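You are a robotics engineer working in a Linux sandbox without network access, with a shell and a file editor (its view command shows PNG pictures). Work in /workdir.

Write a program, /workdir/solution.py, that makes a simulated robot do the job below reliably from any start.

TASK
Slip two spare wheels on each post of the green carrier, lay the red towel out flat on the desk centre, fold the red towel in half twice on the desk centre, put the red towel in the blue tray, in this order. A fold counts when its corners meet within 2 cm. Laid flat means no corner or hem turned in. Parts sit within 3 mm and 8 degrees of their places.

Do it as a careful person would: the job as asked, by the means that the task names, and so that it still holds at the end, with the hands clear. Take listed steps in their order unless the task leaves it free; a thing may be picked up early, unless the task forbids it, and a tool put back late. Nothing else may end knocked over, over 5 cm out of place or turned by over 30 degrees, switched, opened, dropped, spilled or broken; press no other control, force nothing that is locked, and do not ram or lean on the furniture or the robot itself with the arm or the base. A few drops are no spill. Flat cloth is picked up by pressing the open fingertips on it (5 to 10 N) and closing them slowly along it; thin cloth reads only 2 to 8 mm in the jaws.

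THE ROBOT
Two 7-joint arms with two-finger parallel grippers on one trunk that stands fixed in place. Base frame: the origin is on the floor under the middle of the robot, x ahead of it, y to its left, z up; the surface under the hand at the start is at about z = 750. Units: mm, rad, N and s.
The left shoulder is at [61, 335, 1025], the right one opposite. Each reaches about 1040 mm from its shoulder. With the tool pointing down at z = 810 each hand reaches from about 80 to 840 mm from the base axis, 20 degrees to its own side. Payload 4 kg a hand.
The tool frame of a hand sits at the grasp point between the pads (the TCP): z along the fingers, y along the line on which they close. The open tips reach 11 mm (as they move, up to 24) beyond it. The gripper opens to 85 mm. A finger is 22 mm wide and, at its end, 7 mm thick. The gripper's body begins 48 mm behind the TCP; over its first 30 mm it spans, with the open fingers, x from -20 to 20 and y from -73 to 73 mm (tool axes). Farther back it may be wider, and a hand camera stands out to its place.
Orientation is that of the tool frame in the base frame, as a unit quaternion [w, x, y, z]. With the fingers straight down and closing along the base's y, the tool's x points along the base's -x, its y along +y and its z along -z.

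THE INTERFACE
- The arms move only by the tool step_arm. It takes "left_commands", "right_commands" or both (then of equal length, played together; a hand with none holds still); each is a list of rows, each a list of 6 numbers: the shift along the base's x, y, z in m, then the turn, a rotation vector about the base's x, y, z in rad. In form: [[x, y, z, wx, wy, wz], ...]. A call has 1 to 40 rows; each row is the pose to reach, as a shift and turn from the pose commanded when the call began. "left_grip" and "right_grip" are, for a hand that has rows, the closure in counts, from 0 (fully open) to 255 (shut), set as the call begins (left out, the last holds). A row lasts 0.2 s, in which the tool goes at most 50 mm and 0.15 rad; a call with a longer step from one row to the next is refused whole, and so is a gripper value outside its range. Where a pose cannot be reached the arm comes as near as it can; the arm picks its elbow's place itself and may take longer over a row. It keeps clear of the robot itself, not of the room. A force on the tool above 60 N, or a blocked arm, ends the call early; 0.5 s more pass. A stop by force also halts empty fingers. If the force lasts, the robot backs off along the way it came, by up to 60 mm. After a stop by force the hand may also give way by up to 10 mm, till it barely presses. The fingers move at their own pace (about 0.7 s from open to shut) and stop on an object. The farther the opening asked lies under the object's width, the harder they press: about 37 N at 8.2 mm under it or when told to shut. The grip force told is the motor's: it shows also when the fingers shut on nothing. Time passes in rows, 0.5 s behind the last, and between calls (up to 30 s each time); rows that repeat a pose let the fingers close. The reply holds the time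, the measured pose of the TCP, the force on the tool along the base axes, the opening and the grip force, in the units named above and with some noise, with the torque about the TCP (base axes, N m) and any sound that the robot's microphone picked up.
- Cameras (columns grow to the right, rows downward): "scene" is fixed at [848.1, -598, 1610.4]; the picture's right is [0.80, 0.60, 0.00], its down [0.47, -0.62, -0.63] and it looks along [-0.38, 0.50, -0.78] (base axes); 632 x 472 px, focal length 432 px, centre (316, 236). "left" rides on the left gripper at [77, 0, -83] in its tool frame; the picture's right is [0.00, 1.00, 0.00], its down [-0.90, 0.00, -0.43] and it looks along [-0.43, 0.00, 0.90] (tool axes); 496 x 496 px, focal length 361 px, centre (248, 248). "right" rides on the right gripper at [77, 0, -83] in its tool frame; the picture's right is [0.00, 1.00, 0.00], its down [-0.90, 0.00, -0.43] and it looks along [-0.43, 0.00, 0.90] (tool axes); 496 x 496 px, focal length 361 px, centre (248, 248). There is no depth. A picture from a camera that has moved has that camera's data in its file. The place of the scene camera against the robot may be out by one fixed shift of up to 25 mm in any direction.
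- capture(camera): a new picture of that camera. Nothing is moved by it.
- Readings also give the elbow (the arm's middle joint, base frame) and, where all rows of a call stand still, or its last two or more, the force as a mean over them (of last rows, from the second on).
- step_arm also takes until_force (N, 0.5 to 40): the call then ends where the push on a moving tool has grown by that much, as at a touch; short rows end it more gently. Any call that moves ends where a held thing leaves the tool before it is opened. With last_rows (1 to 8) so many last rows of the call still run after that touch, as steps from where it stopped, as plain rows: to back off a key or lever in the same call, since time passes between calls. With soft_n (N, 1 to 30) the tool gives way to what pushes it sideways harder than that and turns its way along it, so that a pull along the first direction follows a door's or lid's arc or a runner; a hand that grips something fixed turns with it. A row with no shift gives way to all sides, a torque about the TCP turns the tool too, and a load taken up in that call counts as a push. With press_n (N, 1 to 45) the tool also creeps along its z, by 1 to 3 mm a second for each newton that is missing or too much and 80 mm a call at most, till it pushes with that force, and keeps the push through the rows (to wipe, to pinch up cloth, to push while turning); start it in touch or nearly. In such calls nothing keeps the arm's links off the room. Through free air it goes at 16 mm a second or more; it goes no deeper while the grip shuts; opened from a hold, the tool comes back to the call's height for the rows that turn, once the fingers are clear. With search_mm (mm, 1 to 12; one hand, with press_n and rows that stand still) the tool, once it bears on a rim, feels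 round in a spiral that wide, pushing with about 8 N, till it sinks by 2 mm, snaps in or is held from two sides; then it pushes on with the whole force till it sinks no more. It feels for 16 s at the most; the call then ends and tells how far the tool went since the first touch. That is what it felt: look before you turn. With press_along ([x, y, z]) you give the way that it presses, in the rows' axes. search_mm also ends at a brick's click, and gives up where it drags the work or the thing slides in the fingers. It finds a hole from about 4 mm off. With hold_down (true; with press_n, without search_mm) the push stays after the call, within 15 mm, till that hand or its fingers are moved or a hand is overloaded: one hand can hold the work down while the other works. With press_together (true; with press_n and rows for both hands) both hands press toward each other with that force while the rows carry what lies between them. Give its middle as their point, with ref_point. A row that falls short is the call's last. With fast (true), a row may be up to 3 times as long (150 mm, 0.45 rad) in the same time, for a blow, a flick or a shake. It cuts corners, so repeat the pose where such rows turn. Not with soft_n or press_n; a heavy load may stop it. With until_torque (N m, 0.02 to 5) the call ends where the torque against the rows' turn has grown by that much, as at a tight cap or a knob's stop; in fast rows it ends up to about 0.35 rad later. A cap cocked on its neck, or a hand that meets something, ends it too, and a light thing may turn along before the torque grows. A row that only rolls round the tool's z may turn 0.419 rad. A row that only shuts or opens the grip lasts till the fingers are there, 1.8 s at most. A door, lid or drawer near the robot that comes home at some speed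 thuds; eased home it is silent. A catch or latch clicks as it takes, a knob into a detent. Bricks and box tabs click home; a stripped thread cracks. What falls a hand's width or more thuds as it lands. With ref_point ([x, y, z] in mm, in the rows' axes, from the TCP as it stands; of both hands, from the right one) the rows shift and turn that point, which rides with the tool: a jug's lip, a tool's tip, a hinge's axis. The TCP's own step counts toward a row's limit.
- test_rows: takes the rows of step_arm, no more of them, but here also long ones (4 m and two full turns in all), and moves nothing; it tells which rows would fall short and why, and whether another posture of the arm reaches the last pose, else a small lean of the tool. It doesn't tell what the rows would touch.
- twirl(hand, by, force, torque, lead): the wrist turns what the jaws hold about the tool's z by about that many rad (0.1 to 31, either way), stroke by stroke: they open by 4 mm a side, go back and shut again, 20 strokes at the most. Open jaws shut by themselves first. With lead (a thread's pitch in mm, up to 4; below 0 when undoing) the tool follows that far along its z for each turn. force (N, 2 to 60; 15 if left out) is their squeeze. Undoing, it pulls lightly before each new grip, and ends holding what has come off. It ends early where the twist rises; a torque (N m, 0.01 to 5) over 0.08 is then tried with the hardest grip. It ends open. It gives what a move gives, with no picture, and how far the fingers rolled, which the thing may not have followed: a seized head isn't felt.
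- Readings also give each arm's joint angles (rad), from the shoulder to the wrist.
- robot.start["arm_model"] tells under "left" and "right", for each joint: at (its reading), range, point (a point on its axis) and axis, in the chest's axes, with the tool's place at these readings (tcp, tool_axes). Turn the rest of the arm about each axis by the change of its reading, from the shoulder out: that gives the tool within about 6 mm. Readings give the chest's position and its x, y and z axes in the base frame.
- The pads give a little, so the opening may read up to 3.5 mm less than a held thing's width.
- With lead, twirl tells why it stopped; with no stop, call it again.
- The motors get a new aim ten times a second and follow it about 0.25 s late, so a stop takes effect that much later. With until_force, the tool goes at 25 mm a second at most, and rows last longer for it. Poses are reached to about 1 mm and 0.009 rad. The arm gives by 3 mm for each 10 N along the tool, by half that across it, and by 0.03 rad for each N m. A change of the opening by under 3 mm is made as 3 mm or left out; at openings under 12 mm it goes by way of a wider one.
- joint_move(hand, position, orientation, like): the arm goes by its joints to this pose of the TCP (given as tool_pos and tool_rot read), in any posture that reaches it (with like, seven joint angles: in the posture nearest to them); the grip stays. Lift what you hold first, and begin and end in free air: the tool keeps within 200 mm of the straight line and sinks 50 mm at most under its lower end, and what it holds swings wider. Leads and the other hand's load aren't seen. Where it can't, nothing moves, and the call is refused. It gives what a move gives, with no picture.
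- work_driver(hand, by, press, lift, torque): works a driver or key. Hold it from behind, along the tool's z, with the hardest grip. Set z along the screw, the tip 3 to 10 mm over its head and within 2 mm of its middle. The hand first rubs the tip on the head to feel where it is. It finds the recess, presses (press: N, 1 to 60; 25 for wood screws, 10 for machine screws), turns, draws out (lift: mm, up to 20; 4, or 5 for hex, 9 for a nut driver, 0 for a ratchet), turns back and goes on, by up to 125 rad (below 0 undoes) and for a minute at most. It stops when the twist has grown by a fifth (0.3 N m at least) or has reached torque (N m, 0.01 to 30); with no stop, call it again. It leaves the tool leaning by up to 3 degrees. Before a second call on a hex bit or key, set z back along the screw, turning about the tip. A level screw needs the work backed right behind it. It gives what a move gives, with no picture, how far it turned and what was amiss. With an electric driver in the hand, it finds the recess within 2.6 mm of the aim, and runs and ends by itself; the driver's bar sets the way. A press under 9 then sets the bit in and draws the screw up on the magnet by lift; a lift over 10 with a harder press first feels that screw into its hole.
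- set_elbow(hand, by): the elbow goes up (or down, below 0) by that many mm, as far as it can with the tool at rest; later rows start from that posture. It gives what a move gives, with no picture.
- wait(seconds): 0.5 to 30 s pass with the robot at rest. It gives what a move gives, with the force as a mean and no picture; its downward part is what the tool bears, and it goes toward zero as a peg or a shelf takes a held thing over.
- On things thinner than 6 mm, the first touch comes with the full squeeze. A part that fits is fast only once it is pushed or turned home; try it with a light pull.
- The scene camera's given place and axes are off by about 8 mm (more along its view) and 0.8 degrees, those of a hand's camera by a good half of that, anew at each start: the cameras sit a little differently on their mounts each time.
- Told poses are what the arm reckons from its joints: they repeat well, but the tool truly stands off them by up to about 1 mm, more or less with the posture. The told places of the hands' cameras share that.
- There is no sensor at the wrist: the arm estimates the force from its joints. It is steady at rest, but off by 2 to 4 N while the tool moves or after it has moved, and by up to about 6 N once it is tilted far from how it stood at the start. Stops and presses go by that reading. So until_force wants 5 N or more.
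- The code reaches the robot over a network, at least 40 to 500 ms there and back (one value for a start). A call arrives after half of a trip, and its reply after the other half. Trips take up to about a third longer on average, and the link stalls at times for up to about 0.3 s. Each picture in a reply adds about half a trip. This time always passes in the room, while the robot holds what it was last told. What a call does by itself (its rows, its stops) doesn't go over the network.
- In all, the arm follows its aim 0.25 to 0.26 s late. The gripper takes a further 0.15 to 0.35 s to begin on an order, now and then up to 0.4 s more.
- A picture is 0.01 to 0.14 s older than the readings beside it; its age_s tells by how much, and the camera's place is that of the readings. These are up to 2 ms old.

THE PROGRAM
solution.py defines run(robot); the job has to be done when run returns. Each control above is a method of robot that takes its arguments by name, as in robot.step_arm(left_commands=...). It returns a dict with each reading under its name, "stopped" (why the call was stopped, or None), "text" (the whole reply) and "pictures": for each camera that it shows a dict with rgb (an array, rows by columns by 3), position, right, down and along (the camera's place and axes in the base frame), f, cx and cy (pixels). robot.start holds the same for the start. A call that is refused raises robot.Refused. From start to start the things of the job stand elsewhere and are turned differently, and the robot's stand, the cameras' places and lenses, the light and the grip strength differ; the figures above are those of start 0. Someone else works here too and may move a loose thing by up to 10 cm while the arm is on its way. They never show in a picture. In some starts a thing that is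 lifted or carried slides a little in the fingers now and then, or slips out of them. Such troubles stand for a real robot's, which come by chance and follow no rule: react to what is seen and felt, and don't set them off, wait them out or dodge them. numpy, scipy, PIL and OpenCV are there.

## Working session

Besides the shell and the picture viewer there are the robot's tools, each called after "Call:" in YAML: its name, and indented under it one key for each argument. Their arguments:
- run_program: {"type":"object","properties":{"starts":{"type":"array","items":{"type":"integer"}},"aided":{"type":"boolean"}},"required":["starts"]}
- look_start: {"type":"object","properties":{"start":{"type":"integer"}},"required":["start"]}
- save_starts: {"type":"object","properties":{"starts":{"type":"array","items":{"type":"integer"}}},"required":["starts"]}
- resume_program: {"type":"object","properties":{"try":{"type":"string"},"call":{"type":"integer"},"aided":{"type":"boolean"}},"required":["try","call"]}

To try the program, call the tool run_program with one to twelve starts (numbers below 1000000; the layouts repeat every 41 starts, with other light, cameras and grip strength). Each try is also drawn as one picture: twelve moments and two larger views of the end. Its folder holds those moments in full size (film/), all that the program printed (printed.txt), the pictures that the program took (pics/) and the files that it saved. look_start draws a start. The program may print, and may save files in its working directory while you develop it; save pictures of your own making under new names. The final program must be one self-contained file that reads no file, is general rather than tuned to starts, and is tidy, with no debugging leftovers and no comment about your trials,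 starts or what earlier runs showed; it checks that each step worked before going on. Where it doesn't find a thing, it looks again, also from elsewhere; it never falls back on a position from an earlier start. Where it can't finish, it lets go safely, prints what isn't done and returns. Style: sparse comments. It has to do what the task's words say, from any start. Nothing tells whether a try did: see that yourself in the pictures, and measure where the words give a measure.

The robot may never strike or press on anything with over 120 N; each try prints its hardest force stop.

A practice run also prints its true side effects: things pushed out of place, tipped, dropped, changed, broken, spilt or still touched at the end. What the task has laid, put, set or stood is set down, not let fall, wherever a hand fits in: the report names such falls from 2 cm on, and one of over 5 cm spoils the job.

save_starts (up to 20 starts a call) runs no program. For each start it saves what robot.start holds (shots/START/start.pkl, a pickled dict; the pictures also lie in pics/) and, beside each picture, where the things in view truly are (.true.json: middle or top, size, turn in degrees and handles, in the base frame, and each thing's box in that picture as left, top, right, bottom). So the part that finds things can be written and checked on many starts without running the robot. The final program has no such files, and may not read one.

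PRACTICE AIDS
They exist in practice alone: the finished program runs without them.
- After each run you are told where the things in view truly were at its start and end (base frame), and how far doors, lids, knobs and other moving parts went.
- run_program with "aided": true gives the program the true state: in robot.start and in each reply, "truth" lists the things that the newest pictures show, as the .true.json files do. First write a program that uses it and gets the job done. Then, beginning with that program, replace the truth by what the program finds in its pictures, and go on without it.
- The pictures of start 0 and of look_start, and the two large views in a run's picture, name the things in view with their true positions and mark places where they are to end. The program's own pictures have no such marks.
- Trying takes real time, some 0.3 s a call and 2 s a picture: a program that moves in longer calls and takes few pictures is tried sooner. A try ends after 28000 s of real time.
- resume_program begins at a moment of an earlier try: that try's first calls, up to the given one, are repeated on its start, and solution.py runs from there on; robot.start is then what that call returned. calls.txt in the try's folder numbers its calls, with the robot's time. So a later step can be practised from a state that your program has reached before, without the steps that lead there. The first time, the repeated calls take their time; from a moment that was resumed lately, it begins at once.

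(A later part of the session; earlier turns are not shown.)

View /workdir/v/b.png

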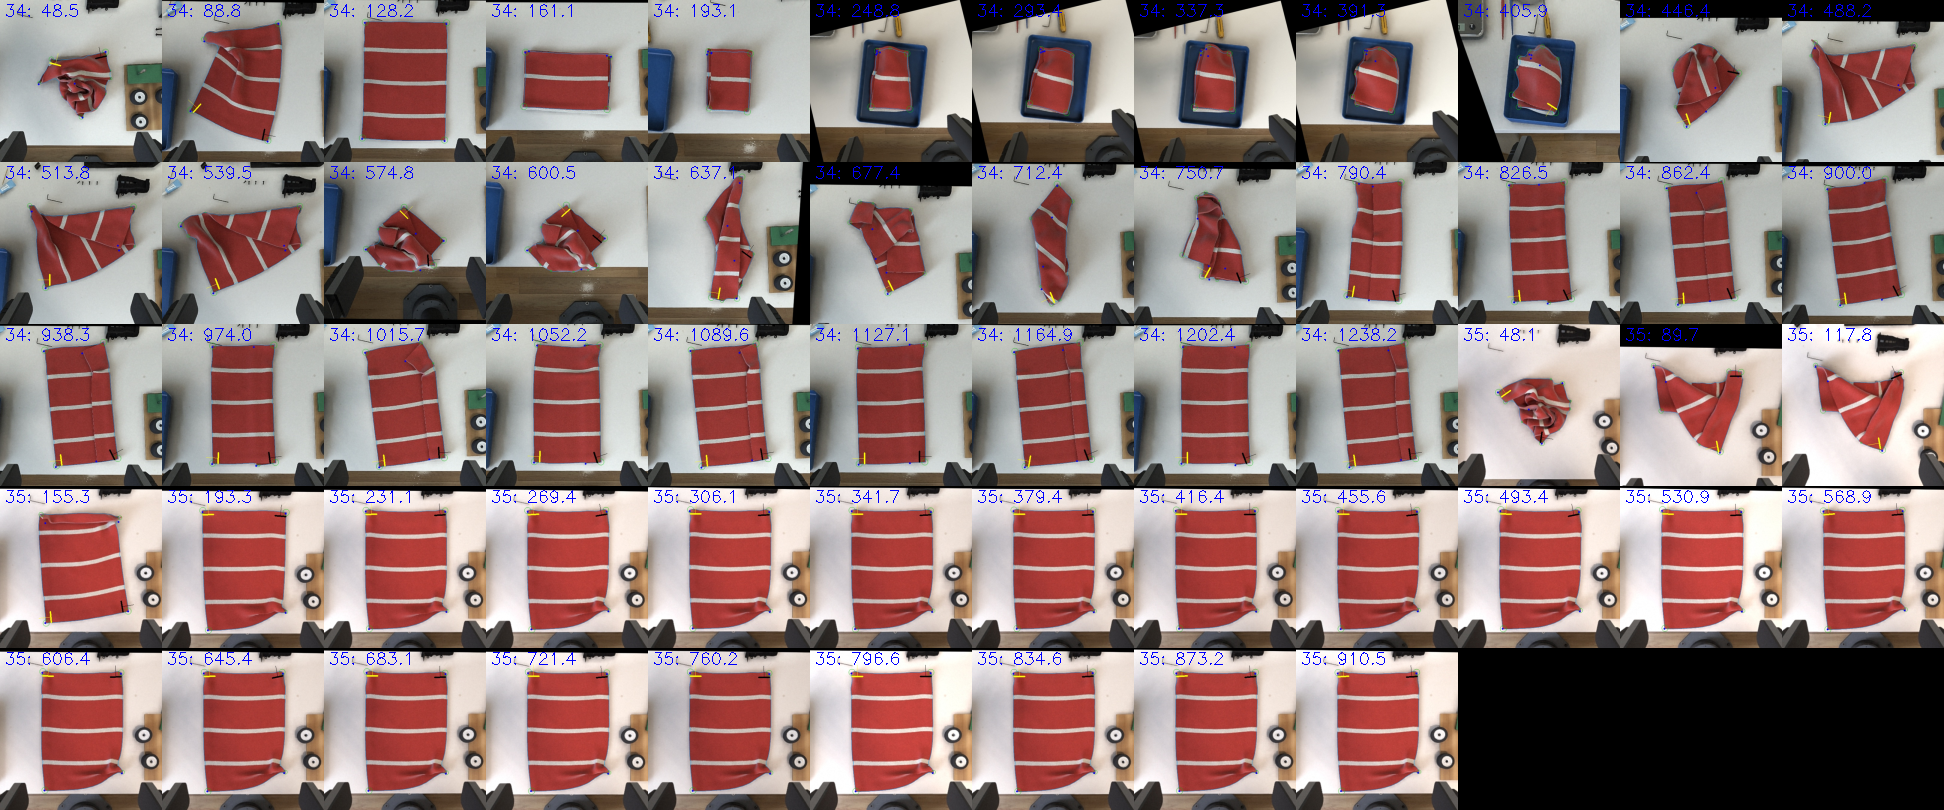

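View /workdir/v/a.png

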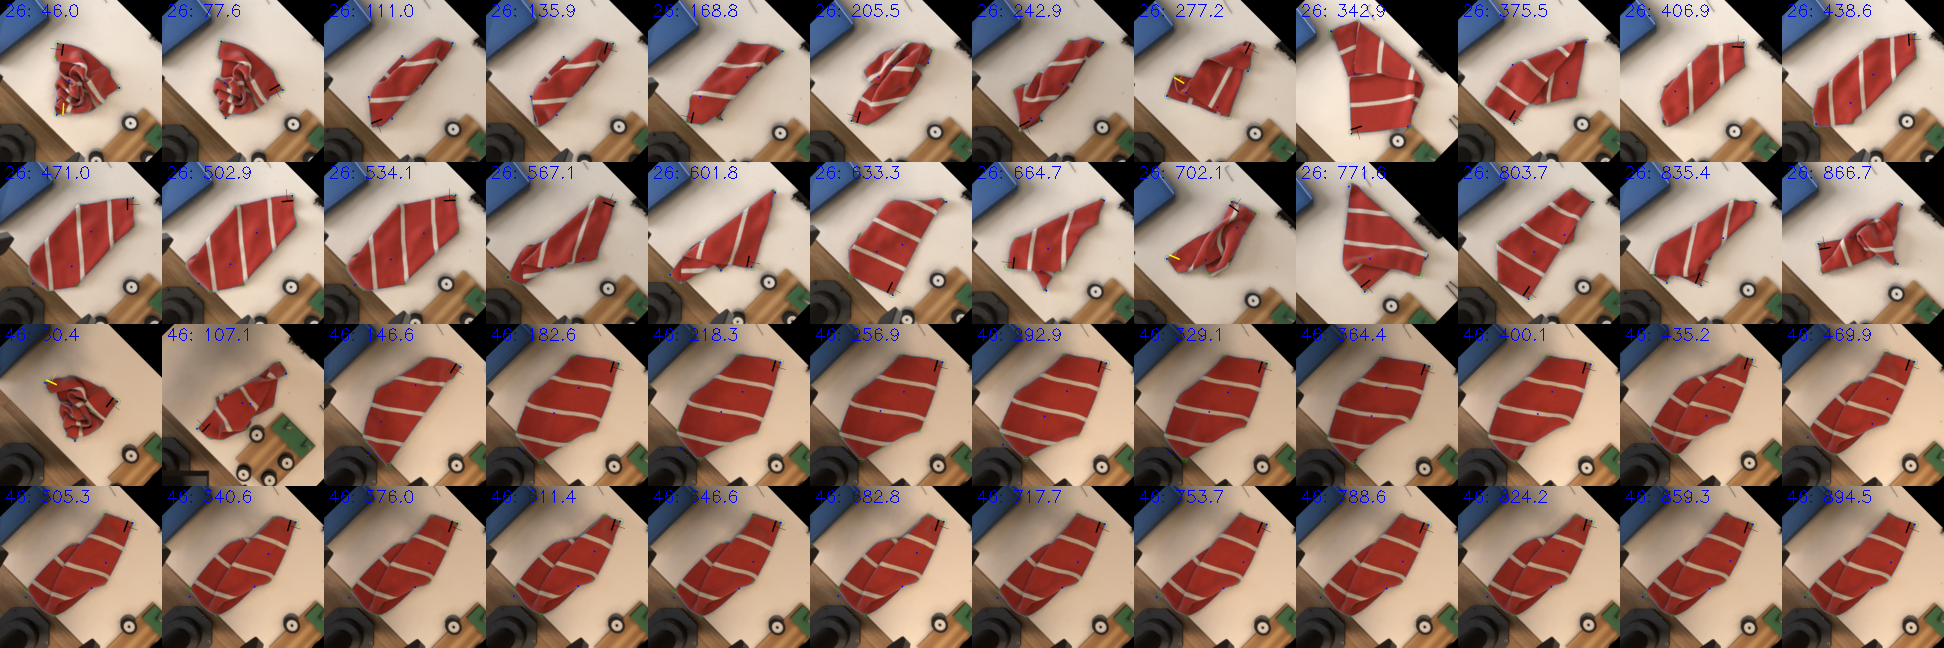

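```bash
cd /workdir; ls; ls src dev; wc -l src/*; cat b.sh v.sh; cat src/60_towel.py
```

```text
b.sh
dev
pics
runs
shots
solution.py
src
start0
v
v.sh
dev:
base0.py
base1.py
crop.py
data.py
e1.py
e10.py
e11.py
e12.py
e2.py
e3.py
e4.py
e5.py
e6.py
e7.py
e8.py
e9.py
f2.py
heaps.py
load.py
m.py
mk.py
mount1.npy
mount11.npy
mount13.npy
mount14.npy
mount23.npy
mount5.npy
opt.py
p2.py
pin.py
pk.py
plans.py
r_cycle.py
r_pinch.py
r_stow.py
r_towel.py
r_wheels.py
s1.py
sheet.py
sum.py
t_cal.py
t_car.py
t_chk.py
t_choose.py
t_edge.py
t_lane.py
t_lay.py
t_left.py
t_st.py
t_tw.py
t_wh.py
tab.py
x1.py
x2.py
x3.py
x4.py
x5.py
x6.py

src:
00_head.py
05_log.py
10_view.py
20_parts.py
30_cloth.py
40_rig.py
50_wheels.py
60_towel.py
   65 src/00_head.py
   27 src/05_log.py
  126 src/10_view.py
  226 src/20_parts.py
  173 src/30_cloth.py
  208 src/40_rig.py
  192 src/50_wheels.py
  434 src/60_towel.py
 1451 total
#!/bin/bash
cat src/[0-8]*.py dev/$1.py > solution.py; python -m pyflakes solution.py 2>/dev/null; python -c "import ast;ast.parse(open('solution.py').read())"
#!/bin/bash
# v.sh RUN START BODY "a=1,b=2"
python dev/mk.py $1 $2 $3 && sed -i "s/PARAMS/dict($4)/" solution.py
# ---------------------------------------------------------------- handling the towel

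PINCH_OPENING = 36.
LEAST_REACH = 330.
PRESS = {'press_n': 7, 'press_along': [0, 0, -1]}
SMOOTH = {**PRESS, 'press_n': 5}
Grip = namedtuple('Grip', 'point turn side cost')


def touching(point, turn, opening, height=0.):
    """The tool's place when its lowest fingertip is this high over a point of the desk."""
    x, y, z = np.moveaxis(turn.as_matrix(), -1, 0)
    return at(point, DESK + height + 11 * abs(x[..., 2]) + (opening / 2 + 7) * abs(y[..., 2])) - z * tip_length(opening)


def leaning(direction, degrees):
    """The turn that makes fingers which point down lean toward a direction."""
    return Rot.from_rotvec(-np.radians(degrees) * at(left_of(direction), 0))


def wrapped(degrees):
    return (degrees + 180) % 360 - 180


def least_tilt(hand, side, points, least=0):
    """The least tilt toward a side with which a hand reaches these points of the desk."""
    return next((t for t in range(least, 56, 2) if stretch(hand, at(points, DESK + 25), pointing(side, t)).max() < FAR - 15), 56)


def in_order(corners, along):
    """Four corners as [[near left, near right], [far left, far right]], seen along a direction."""
    pairs = corners[np.argsort(corners @ along)].reshape(2, 2, 2)
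    return np.array([pair[np.argsort(-pair @ left_of(along))] for pair in pairs])


class Desk:
    """The desk's free lane: u runs from the front edge away from the robot, v to the left of the lane's middle."""

    def __init__(self, edge, away, carrier, heap):
        self.origin, self.away, self.leftward, self.heading = edge, away, left_of(away), heading(away)
        self.carrier, self.heap, self.tray = carrier, heap, None

    def put_tray(self, middle, along):
        self.tray = middle, along * np.sign(along @ self.away)
        right, left = self.uv(self.carrier.corners())[:, 1].max(), self.uv(self.tray_rim())[:, 1].min()
        centre = np.median([right + 240, left - 215, self.uv(self.heap)[1] - 10])
        self.origin = self.spot(0, np.clip(centre, right + 190, left - 180) if left - right > 370 else (left + right) / 2)[:2]

    def spot(self, u, v=0., z=DESK):
        return at(self.origin + u * self.away + v * self.leftward, z)

    def uv(self, points):
        return (np.asarray(points)[..., :2] - self.origin) @ np.array([self.away, self.leftward]).T

    def limit(self, hand, v):
        """How far up the lane a leaning hand reaches."""
        shoulder = self.uv(SHOULDER[hand])
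        return shoulder[0] + np.sqrt(max(935 ** 2 - (v - shoulder[1]) ** 2, 0))

    def tray_rim(self):
        middle, along = self.tray
        corners = middle + np.array([[1, 1], [-1, 1], [-1, -1], [1, -1], [1, 1]]) * (TRAY / 2 + 2) @ [along, left_of(along)]
        return at(np.concatenate([np.linspace(a, b, 32) for a, b in zip(corners, corners[1:])]), DESK + 30)

    def obstacles(self):
        stacks = [Wheel(self.carrier.on_post(post, h), UP).circle(TYRE)[::4] for post in (0, 1) for h in (10, 35, 60)]
        return np.concatenate([self.tray_rim(), self.tray_rim() - 18 * UP, self.carrier.corners(), *stacks])


class Laundry:
    def __init__(self, rig, carrier):
        self.rig, self.carrier = rig, carrier
        self.desk = self.middle = self.view = self.bearer = self.crosswise = None
        self.missed = []

    def overhead(self, target, distance, side=None, hand='right'):
        pose = viewpoint(hand, at(target, DESK), distance, bearing(hand, target) if side is None else side, 25, 8)
        self.rig.travel({**{other: parking(other) for other in HANDS}, hand: pose}, grip=85, hold=2)
        self.rig.unwind()
        self.view = self.rig.look(hand)
        return self.view

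    def survey(self):
        """Find the towel and the desk's front edge."""
        away, views = unit(self.carrier.top[:2]), []
        self.middle, whole = self.carrier.top[:2] + 300 * left_of(away) - 80 * away, False
        for back, aside in ((90, 0), (0, 60), (150, -60), (50, 200), (0, -160), (200, 100), (-120, 0)):
            away = unit(self.middle)
            views.append(self.overhead(self.middle - back * away + aside * left_of(away), 540, heading(away)))
            towel = Towel(views[-1], self.middle)
            if towel.found and not whole:
                self.middle, whole = towel.middle, towel.whole
            edge = whole and front_edge(views, np.array([self.middle, self.carrier.top[:2]]))
            LOG('survey', edge, whole, self.middle)
            if edge:
                self.desk = Desk(*edge, self.carrier, self.middle)
                return
        raise GiveUp("the desk's edge was not found" if whole else 'the towel was not found')

    def find_tray(self):
        desk = self.desk
        guess = desk.tray[0] if desk.tray else desk.spot(140, desk.uv(desk.heap)[1] + 320)[:2]
        for ahead, aside in ((0, 0), (0, 110), (0, -110), (120, 0), (-100, 0), (0, 240)):
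            tray = spot_tray(self.overhead(guess + ahead * desk.away + aside * desk.leftward, 540))
            if tray:
                desk.put_tray(*tray)
                LOG('tray', tray, 'desk', desk.heading, desk.spot(205))
                return
        raise GiveUp('the tray was not found')

    def see(self, shape):
        """The towel, seen whole from above."""
        for distance, back, aside in ((500, 0, 0), (540, 0, 0), (580, 40, 0), (580, 0, 150), (580, 0, -150), (580, 150, 0)):
            view = self.overhead(self.middle - back * self.desk.away + aside * self.desk.leftward, distance, self.desk.heading)
            towel = Towel(view, self.middle, DESK + shape.height)
            if towel.found:
                self.middle = towel.middle
                if towel.whole:
                    return towel
        raise GiveUp('the towel could not be seen whole')

    def pinch(self, grips, opening=PINCH_OPENING, least=2.3, thick=0., inward=np.zeros(2)):
        """Press the open fingertips on the cloth and close them. At a thick edge the hand rolls, so that both tips bear."""
        def rolled(hand, width):
            return leaning(inward, np.degrees(np.arcsin(thick / (max(width, 13) + 7)))) * grips[hand][1]

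        def poses(height):
            return {hand: (touching(grips[hand][0], rolled(hand, opening), opening, height), rolled(hand, opening)) for hand in grips}

        rig = self.rig
        rig.travel({**{hand: parking(hand) for hand in HANDS}, **poses(110)}, grip=opening)
        rig.move(poses(30), pace=25, hold=1)
        if any(norm(rig.place(hand) - place) > 14 for hand, (place, _) in poses(30).items()):
            LOG('verdict: not reached', {hand: rig.place(hand) - place for hand, (place, _) in poses(30).items()})
            self.missed += [grips[hand][0] for hand in grips]
            self.let_go(grips)
            return False
        rig.move(poses(6), pace=5, hold=1, until_force=10)
        rig.stay(grips, hold=5, **PRESS)
        for width in (*np.arange(opening - 10, 15, -10), 0):
            rig.move({hand: (rig.place(hand), rolled(hand, width)) for hand in grips}, hold=2, grip=width, **PRESS)
        LOG('pinch', {hand: (grips[hand][0], self.tips(hand), rig.opening(hand)) for hand in grips})
        rig.shift({hand: 26 * UP for hand in grips}, pace=13)
        LOG('pinched', {hand: rig.opening(hand) for hand in grips})
        held = self.holding(grips, least)
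        if len(held) < len(grips):
            self.missed += [grips[hand][0] for hand in grips if hand not in held]
            rig.shift({hand: -18 * UP for hand in grips}, pace=10)
            self.let_go(grips)
        return len(held) == len(grips)

    def holding(self, hands, least=1.2):
        return [hand for hand in hands if least < self.rig.opening(hand) < 30]

    def tips(self, hand):
        return self.rig.place(hand) + self.rig.turn(hand).apply(24 * UP)

    def carry(self, ways, pace):
        """Lead the fingertips through lists of (point, turn). Returns whether all hands still hold the cloth."""
        poses = {hand: [reaching(hand, *step) for step in way] for hand, way in ways.items()}
        LOG('room', self.rig.room(poses))
        for _ in range(3):
            if not self.rig.follow(poses, pace=pace):
                break
            hand = next(iter(poses))
            done = np.argmin([norm(self.rig.place(hand) - place) for place, _ in poses[hand]])
            poses = {hand: way[done:] for hand, way in poses.items()}
        return len(self.holding(ways)) == len(ways)

    def let_go(self, hands, opening=40, away=np.zeros(2)):
        self.rig.stay(hands, grip=opening)
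        self.carry({hand: [(self.tips(hand) + at(away, z), self.rig.turn(hand)) for z in (45, 100)] for hand in hands}, 25)

    def corner_grips(self, hand, tip, first):
        """The best ways to take a tip; first tells whether the hem follows it counter-clockwise."""
        desk, sign = self.desk, OUTWARD[hand]
        swings, tilts, deeper = (a.ravel() for a in np.meshgrid(np.arange(-90, 136, 15), np.arange(-20, 61, 10), (0, 12, 30)))
        sides = heading(tip.inward) + 15 * np.round((bearing(hand, tip.point) + sign * swings - heading(tip.inward)) / 15)
        turns = Rot.from_euler('ZYX', np.stack([sides, -tilts, 180 + 0 * tilts], 1), degrees=True)
        facing, misses = toward(sides) @ tip.inward, sum(norm(tip.point - p) < 45 for p in self.missed)
        points = tip.point + tip.inward * (16 + 13 * abs(facing) + deeper + 6 * misses)[:, None]
        points += toward(sides) * (np.clip(tilts / 15, -1, 1) * np.where(tilts * facing > 0, 9, 4))[:, None]
        places = touching(points, turns, PINCH_OPENING)
        reach = stretch(hand, places, turns)
        room = (norm(balls(places, turns)[:, :, None] - desk.obstacles()) - HAND_BALLS[:, 3:]).min((1, 2))
        final = sign * wrapped(sides - heading(tip.inward) + (45 if first else -45) - sign * 90)
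        eased = np.clip(final, *((75, 100) if first == (hand == 'left') else (-10, 100)))
        outer = desk.uv(points)[:, 0] - 20 * abs(toward(sides + 90) @ desk.away)
        cost = (abs(tilts) / 80 + deeper / 40 + abs(final - eased) / 70 + 2.5 * np.maximum(abs(facing) - .75, 0) + 9 * (room < 4)
                + np.maximum(12 - room, 0) / 16 + np.maximum(np.maximum(reach - FAR + 8, NEAR - reach), 0) / 8 + np.maximum(-outer, 0) / 10)
        return [Grip(points[i], turns[i], desk.heading + sign * eased[i], cost[i]) for i in np.argsort(cost)[:40]]

    def choose(self, towel):
        """Grips for both hands at the ends of a short hem, or else for one hand at a corner."""
        tips, options = sorted(towel.tips(), key=lambda tip: -tip.score)[:7], []
        worth = {tip.index: tip.score - .15 * sum(norm(tip.point - p) < 45 for p in self.missed) ** 2 for tip in tips}
        ways = {(hand, tip.index, first): self.corner_grips(hand, tip, first) for hand in HANDS for tip in tips for first in (True, False)}
        for (a, b), (first, second) in itertools.product(itertools.permutations(tips, 2), (HANDS, HANDS[::-1])):
            hem, grips = towel.hem_score(a, b), {first: ways[first, a.index, True], second: ways[second, b.index, False]}
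            if hem > .05 and norm(a.point - b.point) > 110:
                left, right = (np.array([balls(touching(g.point, g.turn, PINCH_OPENING), g.turn) for g in grips[hand]]) for hand in HANDS)
                cost = np.add.outer(*([g.cost for g in grips[hand]] for hand in HANDS)) + np.maximum(20 - gap(left[:, None], right), 0) / 6
                i, j = np.unravel_index(cost.argmin(), cost.shape)
                best = {'left': grips['left'][i], 'right': grips['right'][j]}
                crossed = max(between(best['left'].point - best['right'].point, toward(90)) - 90, 0)
                options.append((worth[a.index] + worth[b.index] + hem - .5 * cost.min() - crossed / 20, best))
        for tip, hand in itertools.product(tips, HANDS):
            grip = min(ways[hand, tip.index, True][0], ways[hand, tip.index, False][0], key=lambda g: g.cost)
            options.append((worth[tip.index] + .3 - grip.cost - 9 * (self.desk.limit(hand, 0) < LEAST_REACH), {hand: grip}))
        score, grips = max(options, key=lambda o: o[0], default=(-9, None))
        if score < -2:
            raise GiveUp('no corner of the towel can be taken')
        LOG('choose', [round(o[0], 2) for o in sorted(options, key=lambda o: -o[0])[:4]], {h: (g.point, g.turn.as_euler('ZYX', degrees=True)[:2], g.side, g.cost) for h, g in grips.items()})
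        return grips

    def upright(self, hand, side):
        return leaning(self.desk.leftward, -7 * OUTWARD[hand]) * pointing(side)

    def hang(self, grips):
        """Lift the towel clear of the desk and pull the held hem taut. Returns the hands' distance."""
        rig, desk = self.rig, self.desk
        start = {hand: self.tips(hand)[:2] for hand in grips}
        middle, line = np.mean(list(start.values()), 0), start['left'] - start['right'] if len(grips) > 1 else np.zeros(2)
        span, ways = np.clip(norm(line), 185, 200) * (len(grips) > 1), {hand: [] for hand in grips}
        for part, z in ((.1, 880), (.4, 990), (.7, 1080), (1, 1150)):
            half = toward(heading(line) + part * wrapped(desk.heading + 90 - heading(line))) * (norm(line) + part * (span - norm(line))) / 2
            for hand, grip in grips.items():
                a, b = (lean_and_side(hand, rig.place(hand), turn) for turn in (rig.turn(hand), self.upright(hand, grip.side)))
                point = middle + part * (desk.spot(70)[:2] - middle) + OUTWARD[hand] * half
                ways[hand].append((at(point, z), turn_of(a + part * (b - a))))
        if not self.carry(ways, 30) or len(grips) < 2:
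            return span
        rig.stay(grips, hold=1)
        rig.shift({hand: at(desk.leftward * OUTWARD[hand] * (300 - span) / 2, 0) for hand in HANDS}, pace=2.5, until_force=5)
        LOG('taut', norm(self.tips('left') - self.tips('right')), [(rig.opening(h), rig.state[h + '_ft_force']) for h in HANDS])
        return norm(self.tips('left') - self.tips('right')) - 5

    def lay(self, grips, span):
        """Draw the hanging towel onto the desk; over the front edge if both hands hold it."""
        def draw(hands, pace, steps, limit=400.):
            self.carry({hand: [(desk.spot(min(u, limit, 391 - 19 * abs(toward(grips[hand].side) @ desk.leftward)), OUTWARD[hand] * span / 2, z),
                                self.upright(hand, grips[hand].side)) for u, z in steps] for hand in hands}, pace)

        desk, steps = self.desk, ((30, 1130), (130, 990), (280, 830), (300, 776))
        limits = {hand: desk.limit(hand, OUTWARD[hand] * span / 2) for hand in grips}
        short = [hand for hand in grips if limits[hand] < LEAST_REACH]
        if len(self.holding(grips)) == 2:
            draw(grips, 45, ((-35, 1150), (-35, 900)))
            steps = (40, 800), (240, 776)
        draw(grips, 25, steps, min(limits.values()))
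        LOG('laid', [self.rig.opening(h) for h in grips], limits)
        if self.holding(short):
            self.slide_up(*sorted(HANDS, key=lambda hand: hand not in short))
        else:
            draw([hand for hand in grips if hand not in short], 25, [(400, 761)])
            self.let_go(grips)
        self.middle, self.missed = desk.spot(205)[:2], []

    def slide_up(self, holder, hand):
        """While the hand that reaches no farther keeps its corner, press on the hem's middle; then slide the towel up the lane."""
        rig, desk, turn = self.rig, self.desk, pointing(self.desk.heading)
        u = desk.uv(self.tips(holder))[0]
        self.let_go([hand])
        view = rig.look_from(hand, (touching(desk.spot(u - 20, -20), turn, 76, 110), turn), grip=76)
        towel = Towel(view, desk.spot(u))
        hem = [a for a, b in desk.uv(towel.outline) if abs(b) < 10] if towel.found else []
        LOG('hem', u, max(hem, default=0))
        point = desk.spot(max(max(hem, default=u) - 25, 20))
        rig.move({hand: (touching(point, turn, 76, 25), turn)}, pace=25, hold=1)
        rig.move({hand: (touching(point, turn, 76, 4), turn)}, pace=5, until_force=10)
        rig.stay([hand], hold=4, hold_down=True, **PRESS)
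        self.let_go([holder])
        rig.move({holder: parking(holder)})
        rig.shift({hand: desk.spot(376) - point}, pace=14, hold=1, **PRESS)
        self.let_go([hand], 76)

    def well_placed(self, towel):
        near, far = self.desk.uv(in_order(towel.corners(), self.desk.away))
        room = norm(towel.outline[:, None] - self.desk.obstacles()[:, :2]).min()
        LOG('placed', near.ravel(), far.ravel(), room)
        return (near[:, 0].min() > 7 and far[:, 0].max() < 440 and abs(near + far)[:, 1].max() < 440 and room > 6
                and abs(heading((far - near).mean(0))) < 12 and norm(far - near).min() > 350)

    def spread(self):
        """Hang and lay the towel till it lies flat along the lane."""
        for _ in range(24):
            towel = self.see(FLAT)
            if towel.has(FLAT) and self.well_placed(towel):
                LOGPIC(self.rig, self.view, towel)
                return towel
            grips = self.choose(towel)
            LOGPIC(self.rig, self.view, towel, {h: (at(g.point, 0), g.turn) for h, g in grips.items()})
            if self.pinch(grips):
                self.lay(grips, self.hang(grips))
        raise GiveUp('the towel does not lie flat')

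    def corner_seen(self, view, guess, outward, level=DESK + 3):
        """The towel's outermost point near a guess."""
        towel = Towel(view, guess, level)
        close = towel.outline[norm(towel.outline - guess) < 45] if towel.found else []
        return close[(close @ outward).argmax()] if len(close) else guess

    def match_cameras(self, corner, outward, turn):
        """Correct the left camera on a corner that the right one has measured."""
        rig = self.rig
        rig.travel({'left': reaching('left', at(corner, DESK + 90), turn), 'right': parking('right')}, hold=2)
        view = rig.look('left')
        miss, ray = at(corner - self.corner_seen(view, corner, outward), 0), unit(at(corner, DESK) - view.place)
        if norm(miss) < 18:
            rig.errors['left'][:3] += (miss - ray * (miss @ ray)) @ view.axes
        LOG('matched', miss, rig.errors['left'])

    def plan_folds(self):
        """Choose the hand that will carry the towel, and fold crosswise first where a hand falls short of the lane's end."""
        self.find_tray()
        self.bearer = min(HANDS, key=lambda hand: norm(self.desk.tray[0] - SHOULDER[hand][:2]))
        self.crosswise = min(self.desk.limit(hand, OUTWARD[hand] * HEM / 2) for hand in HANDS) < LEAST_REACH

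    def frame(self, towel):
        """The corners near and far along the first fold's way, that way, and the second fold's way."""
        first, second = (self.desk.away, OUTWARD[self.bearer] * self.desk.leftward)[::-1 if self.crosswise else 1]
        near, far = in_order(towel.corners(), first)
        along = unit((far - near).mean(0))
        return near, far, along, left_of(along) * np.sign(left_of(along) @ second)

    def first_fold(self, towel):
        """Take two corners, draw the towel within reach, and lay them on the other two."""
        near, far, along, aside = self.frame(towel)
        outward, scale = np.outer([1, -1], left_of(along)), norm(far - near).mean() / SIDE
        hands = min(itertools.permutations(HANDS), key=lambda order: norm(near - [SHOULDER[hand][:2] for hand in order]).max())
        turns, points, pull = [pointing(heading(way)) for way in outward], near + 14 * along - 16 * outward, np.clip(norm(far.mean(0)) - 710, 20, 155)
        if self.crosswise:
            turns, pull = [pointing(heading(aside), least_tilt(hand, heading(aside), [near[k], far[k]])) for k, hand in enumerate(hands)], 50
        k = hands.index('left')
        self.match_cameras(self.corner_seen(self.view, near[k], outward[k] - along), outward[k] - along, turns[k])
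        if not self.pinch(dict(zip(hands, zip(points, turns)))):
            return False
        start, far, span = points - pull * along, far - (pull + 18) * along, norm(points[0] - points[1]) - 3
        for stage in ((0, 36), (.225, 126), (.5, 150), (.7, 116)), ((.9, 55), (1, 0)):
            # The upper layer lies a little aside, since the second fold gives it the shorter way.
            end = far.mean(0) + P['shift'] * aside + np.outer([.5, -.5], unit(far[0] - far[1])) * span
            end -= np.outer(P['aim'] - P['skew'] * outward @ aside, along)
            self.carry({hand: [(at(start[k] + part * (end[k] - start[k]), DESK + max(scale * z, 26)), leaning(-outward[k], 5) * turns[k])
                               for part, z in stage] for k, hand in enumerate(hands)}, 28)
            if stage[-1][0] < 1:
                LOG('fold1 guess', far.ravel())
                far = np.array([self.corner_seen(self.rig.look(hand), far[k], along + outward[k]) for k, hand in enumerate(hands)])
                along = -left_of(unit(far[0] - far[1]))
                LOG('fold1 seen', far.ravel())
        self.let_go(HANDS, 26)
        self.middle = far.mean(0) - scale * SIDE / 4 * along
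        return True

    def second_fold(self, towel):
        """Take one end, with one hand behind the other if there is room, and lay it on the other end."""
        near, far, along, aside = self.frame(towel)
        (source, target), backward, side = np.argsort(far @ aside), unit(near - far), heading(along)
        length = norm(far[0] - far[1])
        tilts = {hand: least_tilt(hand, side, np.array([far[source] - 96 * aside, far[target]]) - 13 * along, 16) for hand in HANDS}
        outer, inner = sorted(HANDS, key=lambda hand: (tilts[hand], norm(self.middle - SHOULDER[hand][:2])))
        backs = {outer: P['back']} if self.crosswise else {outer: 13, inner: 158}
        turns = {outer: pointing(side, tilts[outer]), inner: pointing(side, tilts[outer] + 17)}
        starts = {hand: far[source] + back * backward[source] + 19 * aside for hand, back in backs.items()}
        if not self.pinch({hand: (starts[hand], turns[hand]) for hand in backs}, 56, 5.5, 6, aside):
            return False
        corner = far[target] - 8 * aside
        for stage in ((.1, 10), (.3, 44), (.5, 60), (.7, 50)), ((.85, 28), (.95, 10)), ((1, 0),):
            ends = {hand: corner + (back - P['fore']) * backward[target] - P['over'] * aside for hand, back in backs.items()}
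            self.carry({hand: [(at(starts[hand] + part * (ends[hand] - starts[hand]), DESK + 36 + z * (length - 100) / 180),
                                leaning(aside, 16 * (1 - part)) * turns[hand]) for part, z in stage] for hand in backs}, 20)
            LOG('fold2 guess', corner)
            corner = self.corner_seen(self.rig.look(outer), corner, along + aside, DESK + 11)
            LOG('fold2 seen', corner, {h: self.tips(h) for h in HANDS})
        self.let_go(backs, 34)
        self.middle = corner - length / 4 * aside - norm(far - near).mean() / 2 * along
        return True

    def stow(self, towel):
        """Take all layers beside the four corners, draw the towel into the tray with the rest trailing, and smooth the pinch out."""
        near, far, along, aside = self.frame(towel)
        self.find_tray()
        rig, hand, (tray, lengthwise) = self.rig, self.bearer, self.desk.tray
        point = far[(far @ aside).argmax()] - P['a'] * along - P['b'] * aside
        if not self.pinch({hand: (point, reaching(hand, at(point, 760), pointing(heading(along)))[1])}, 76, 13.5):
            return False
        spin, offset = heading(lengthwise) - heading(aside if self.crosswise else along), point - np.mean([near, far], (0, 1))
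        offset, turn = norm(offset) * toward(heading(offset) + spin), pointing(heading(along) + spin)
        for origin, pace, steps in ((point, 25, ((15, 60), (58, 116), (97, 250))), (tray + offset, 25, ((160, 250),)),
                                    (tray + offset, 15, ((160, 194), (136, 151), (78, 107), (39, 58), (10, 50), (0, 40)))):
            if not self.carry({hand: [(at(origin - back * unit(offset), DESK + z), turn) for back, z in steps]}, pace):
                break
        else:
            rig.shift({hand: -24 * UP}, pace=6, until_force=8)
            rig.stay([hand], hold=4, **SMOOTH)
            LOG('pressed', self.tips(hand), rig.opening(hand))
            for width in range(28, 77, 12):
                rig.stay([hand], hold=2, grip=width, **SMOOTH)
        self.let_go([hand], 76)
        return True

    def in_tray(self):
        """Whether the towel lies folded within the tray's rim."""
        for distance in (420, 520):
            view = self.overhead(self.desk.tray[0], distance, hand=self.bearer)
            tray, towel = spot_tray(view), Towel(view, self.desk.tray[0], DESK + STOWED.height)
            LOGPIC(self.rig, view, towel)
            LOG('stow', True, in_order(towel.corners(), self.desk.away).ravel(), *[f(in_order(towel.corners(), self.desk.away)) for f in (lambda c: norm(c[1] - c[0]), lambda c: norm(c[:, 0] - c[:, 1]))]) if towel.found else None
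            if towel.found:
                self.middle = towel.middle
                if tray and towel.has(STOWED):
                    return np.all(abs((towel.outline - tray[0]) @ np.array([tray[1], left_of(tray[1])]).T) < TRAY / 2 - 2)
        return False

    def folded(self, fold, towel, shape):
        """Make a fold. Returns the towel if it then has this shape."""
        if not fold(towel):
            LOG(fold.__name__, False)
            return None
        towel = self.see(shape)
        LOGPIC(self.rig, self.view, towel)
        LOG(fold.__name__, True, in_order(towel.corners(), self.desk.away).ravel(), *[f(in_order(towel.corners(), self.desk.away)) for f in (lambda c: norm(c[1] - c[0]), lambda c: norm(c[:, 0] - c[:, 1]))])
        return towel if towel.has(shape) else None

    def run(self):
        self.survey()
        for _ in range(8):
            self.plan_folds()
            towel = self.folded(self.first_fold, self.spread(), STRIP if self.crosswise else HALVED)
            towel = towel and self.folded(self.second_fold, towel, QUARTERED)
            if towel and self.stow(towel) and self.in_tray():
                return
        raise GiveUp('the towel did not come out neatly')
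```

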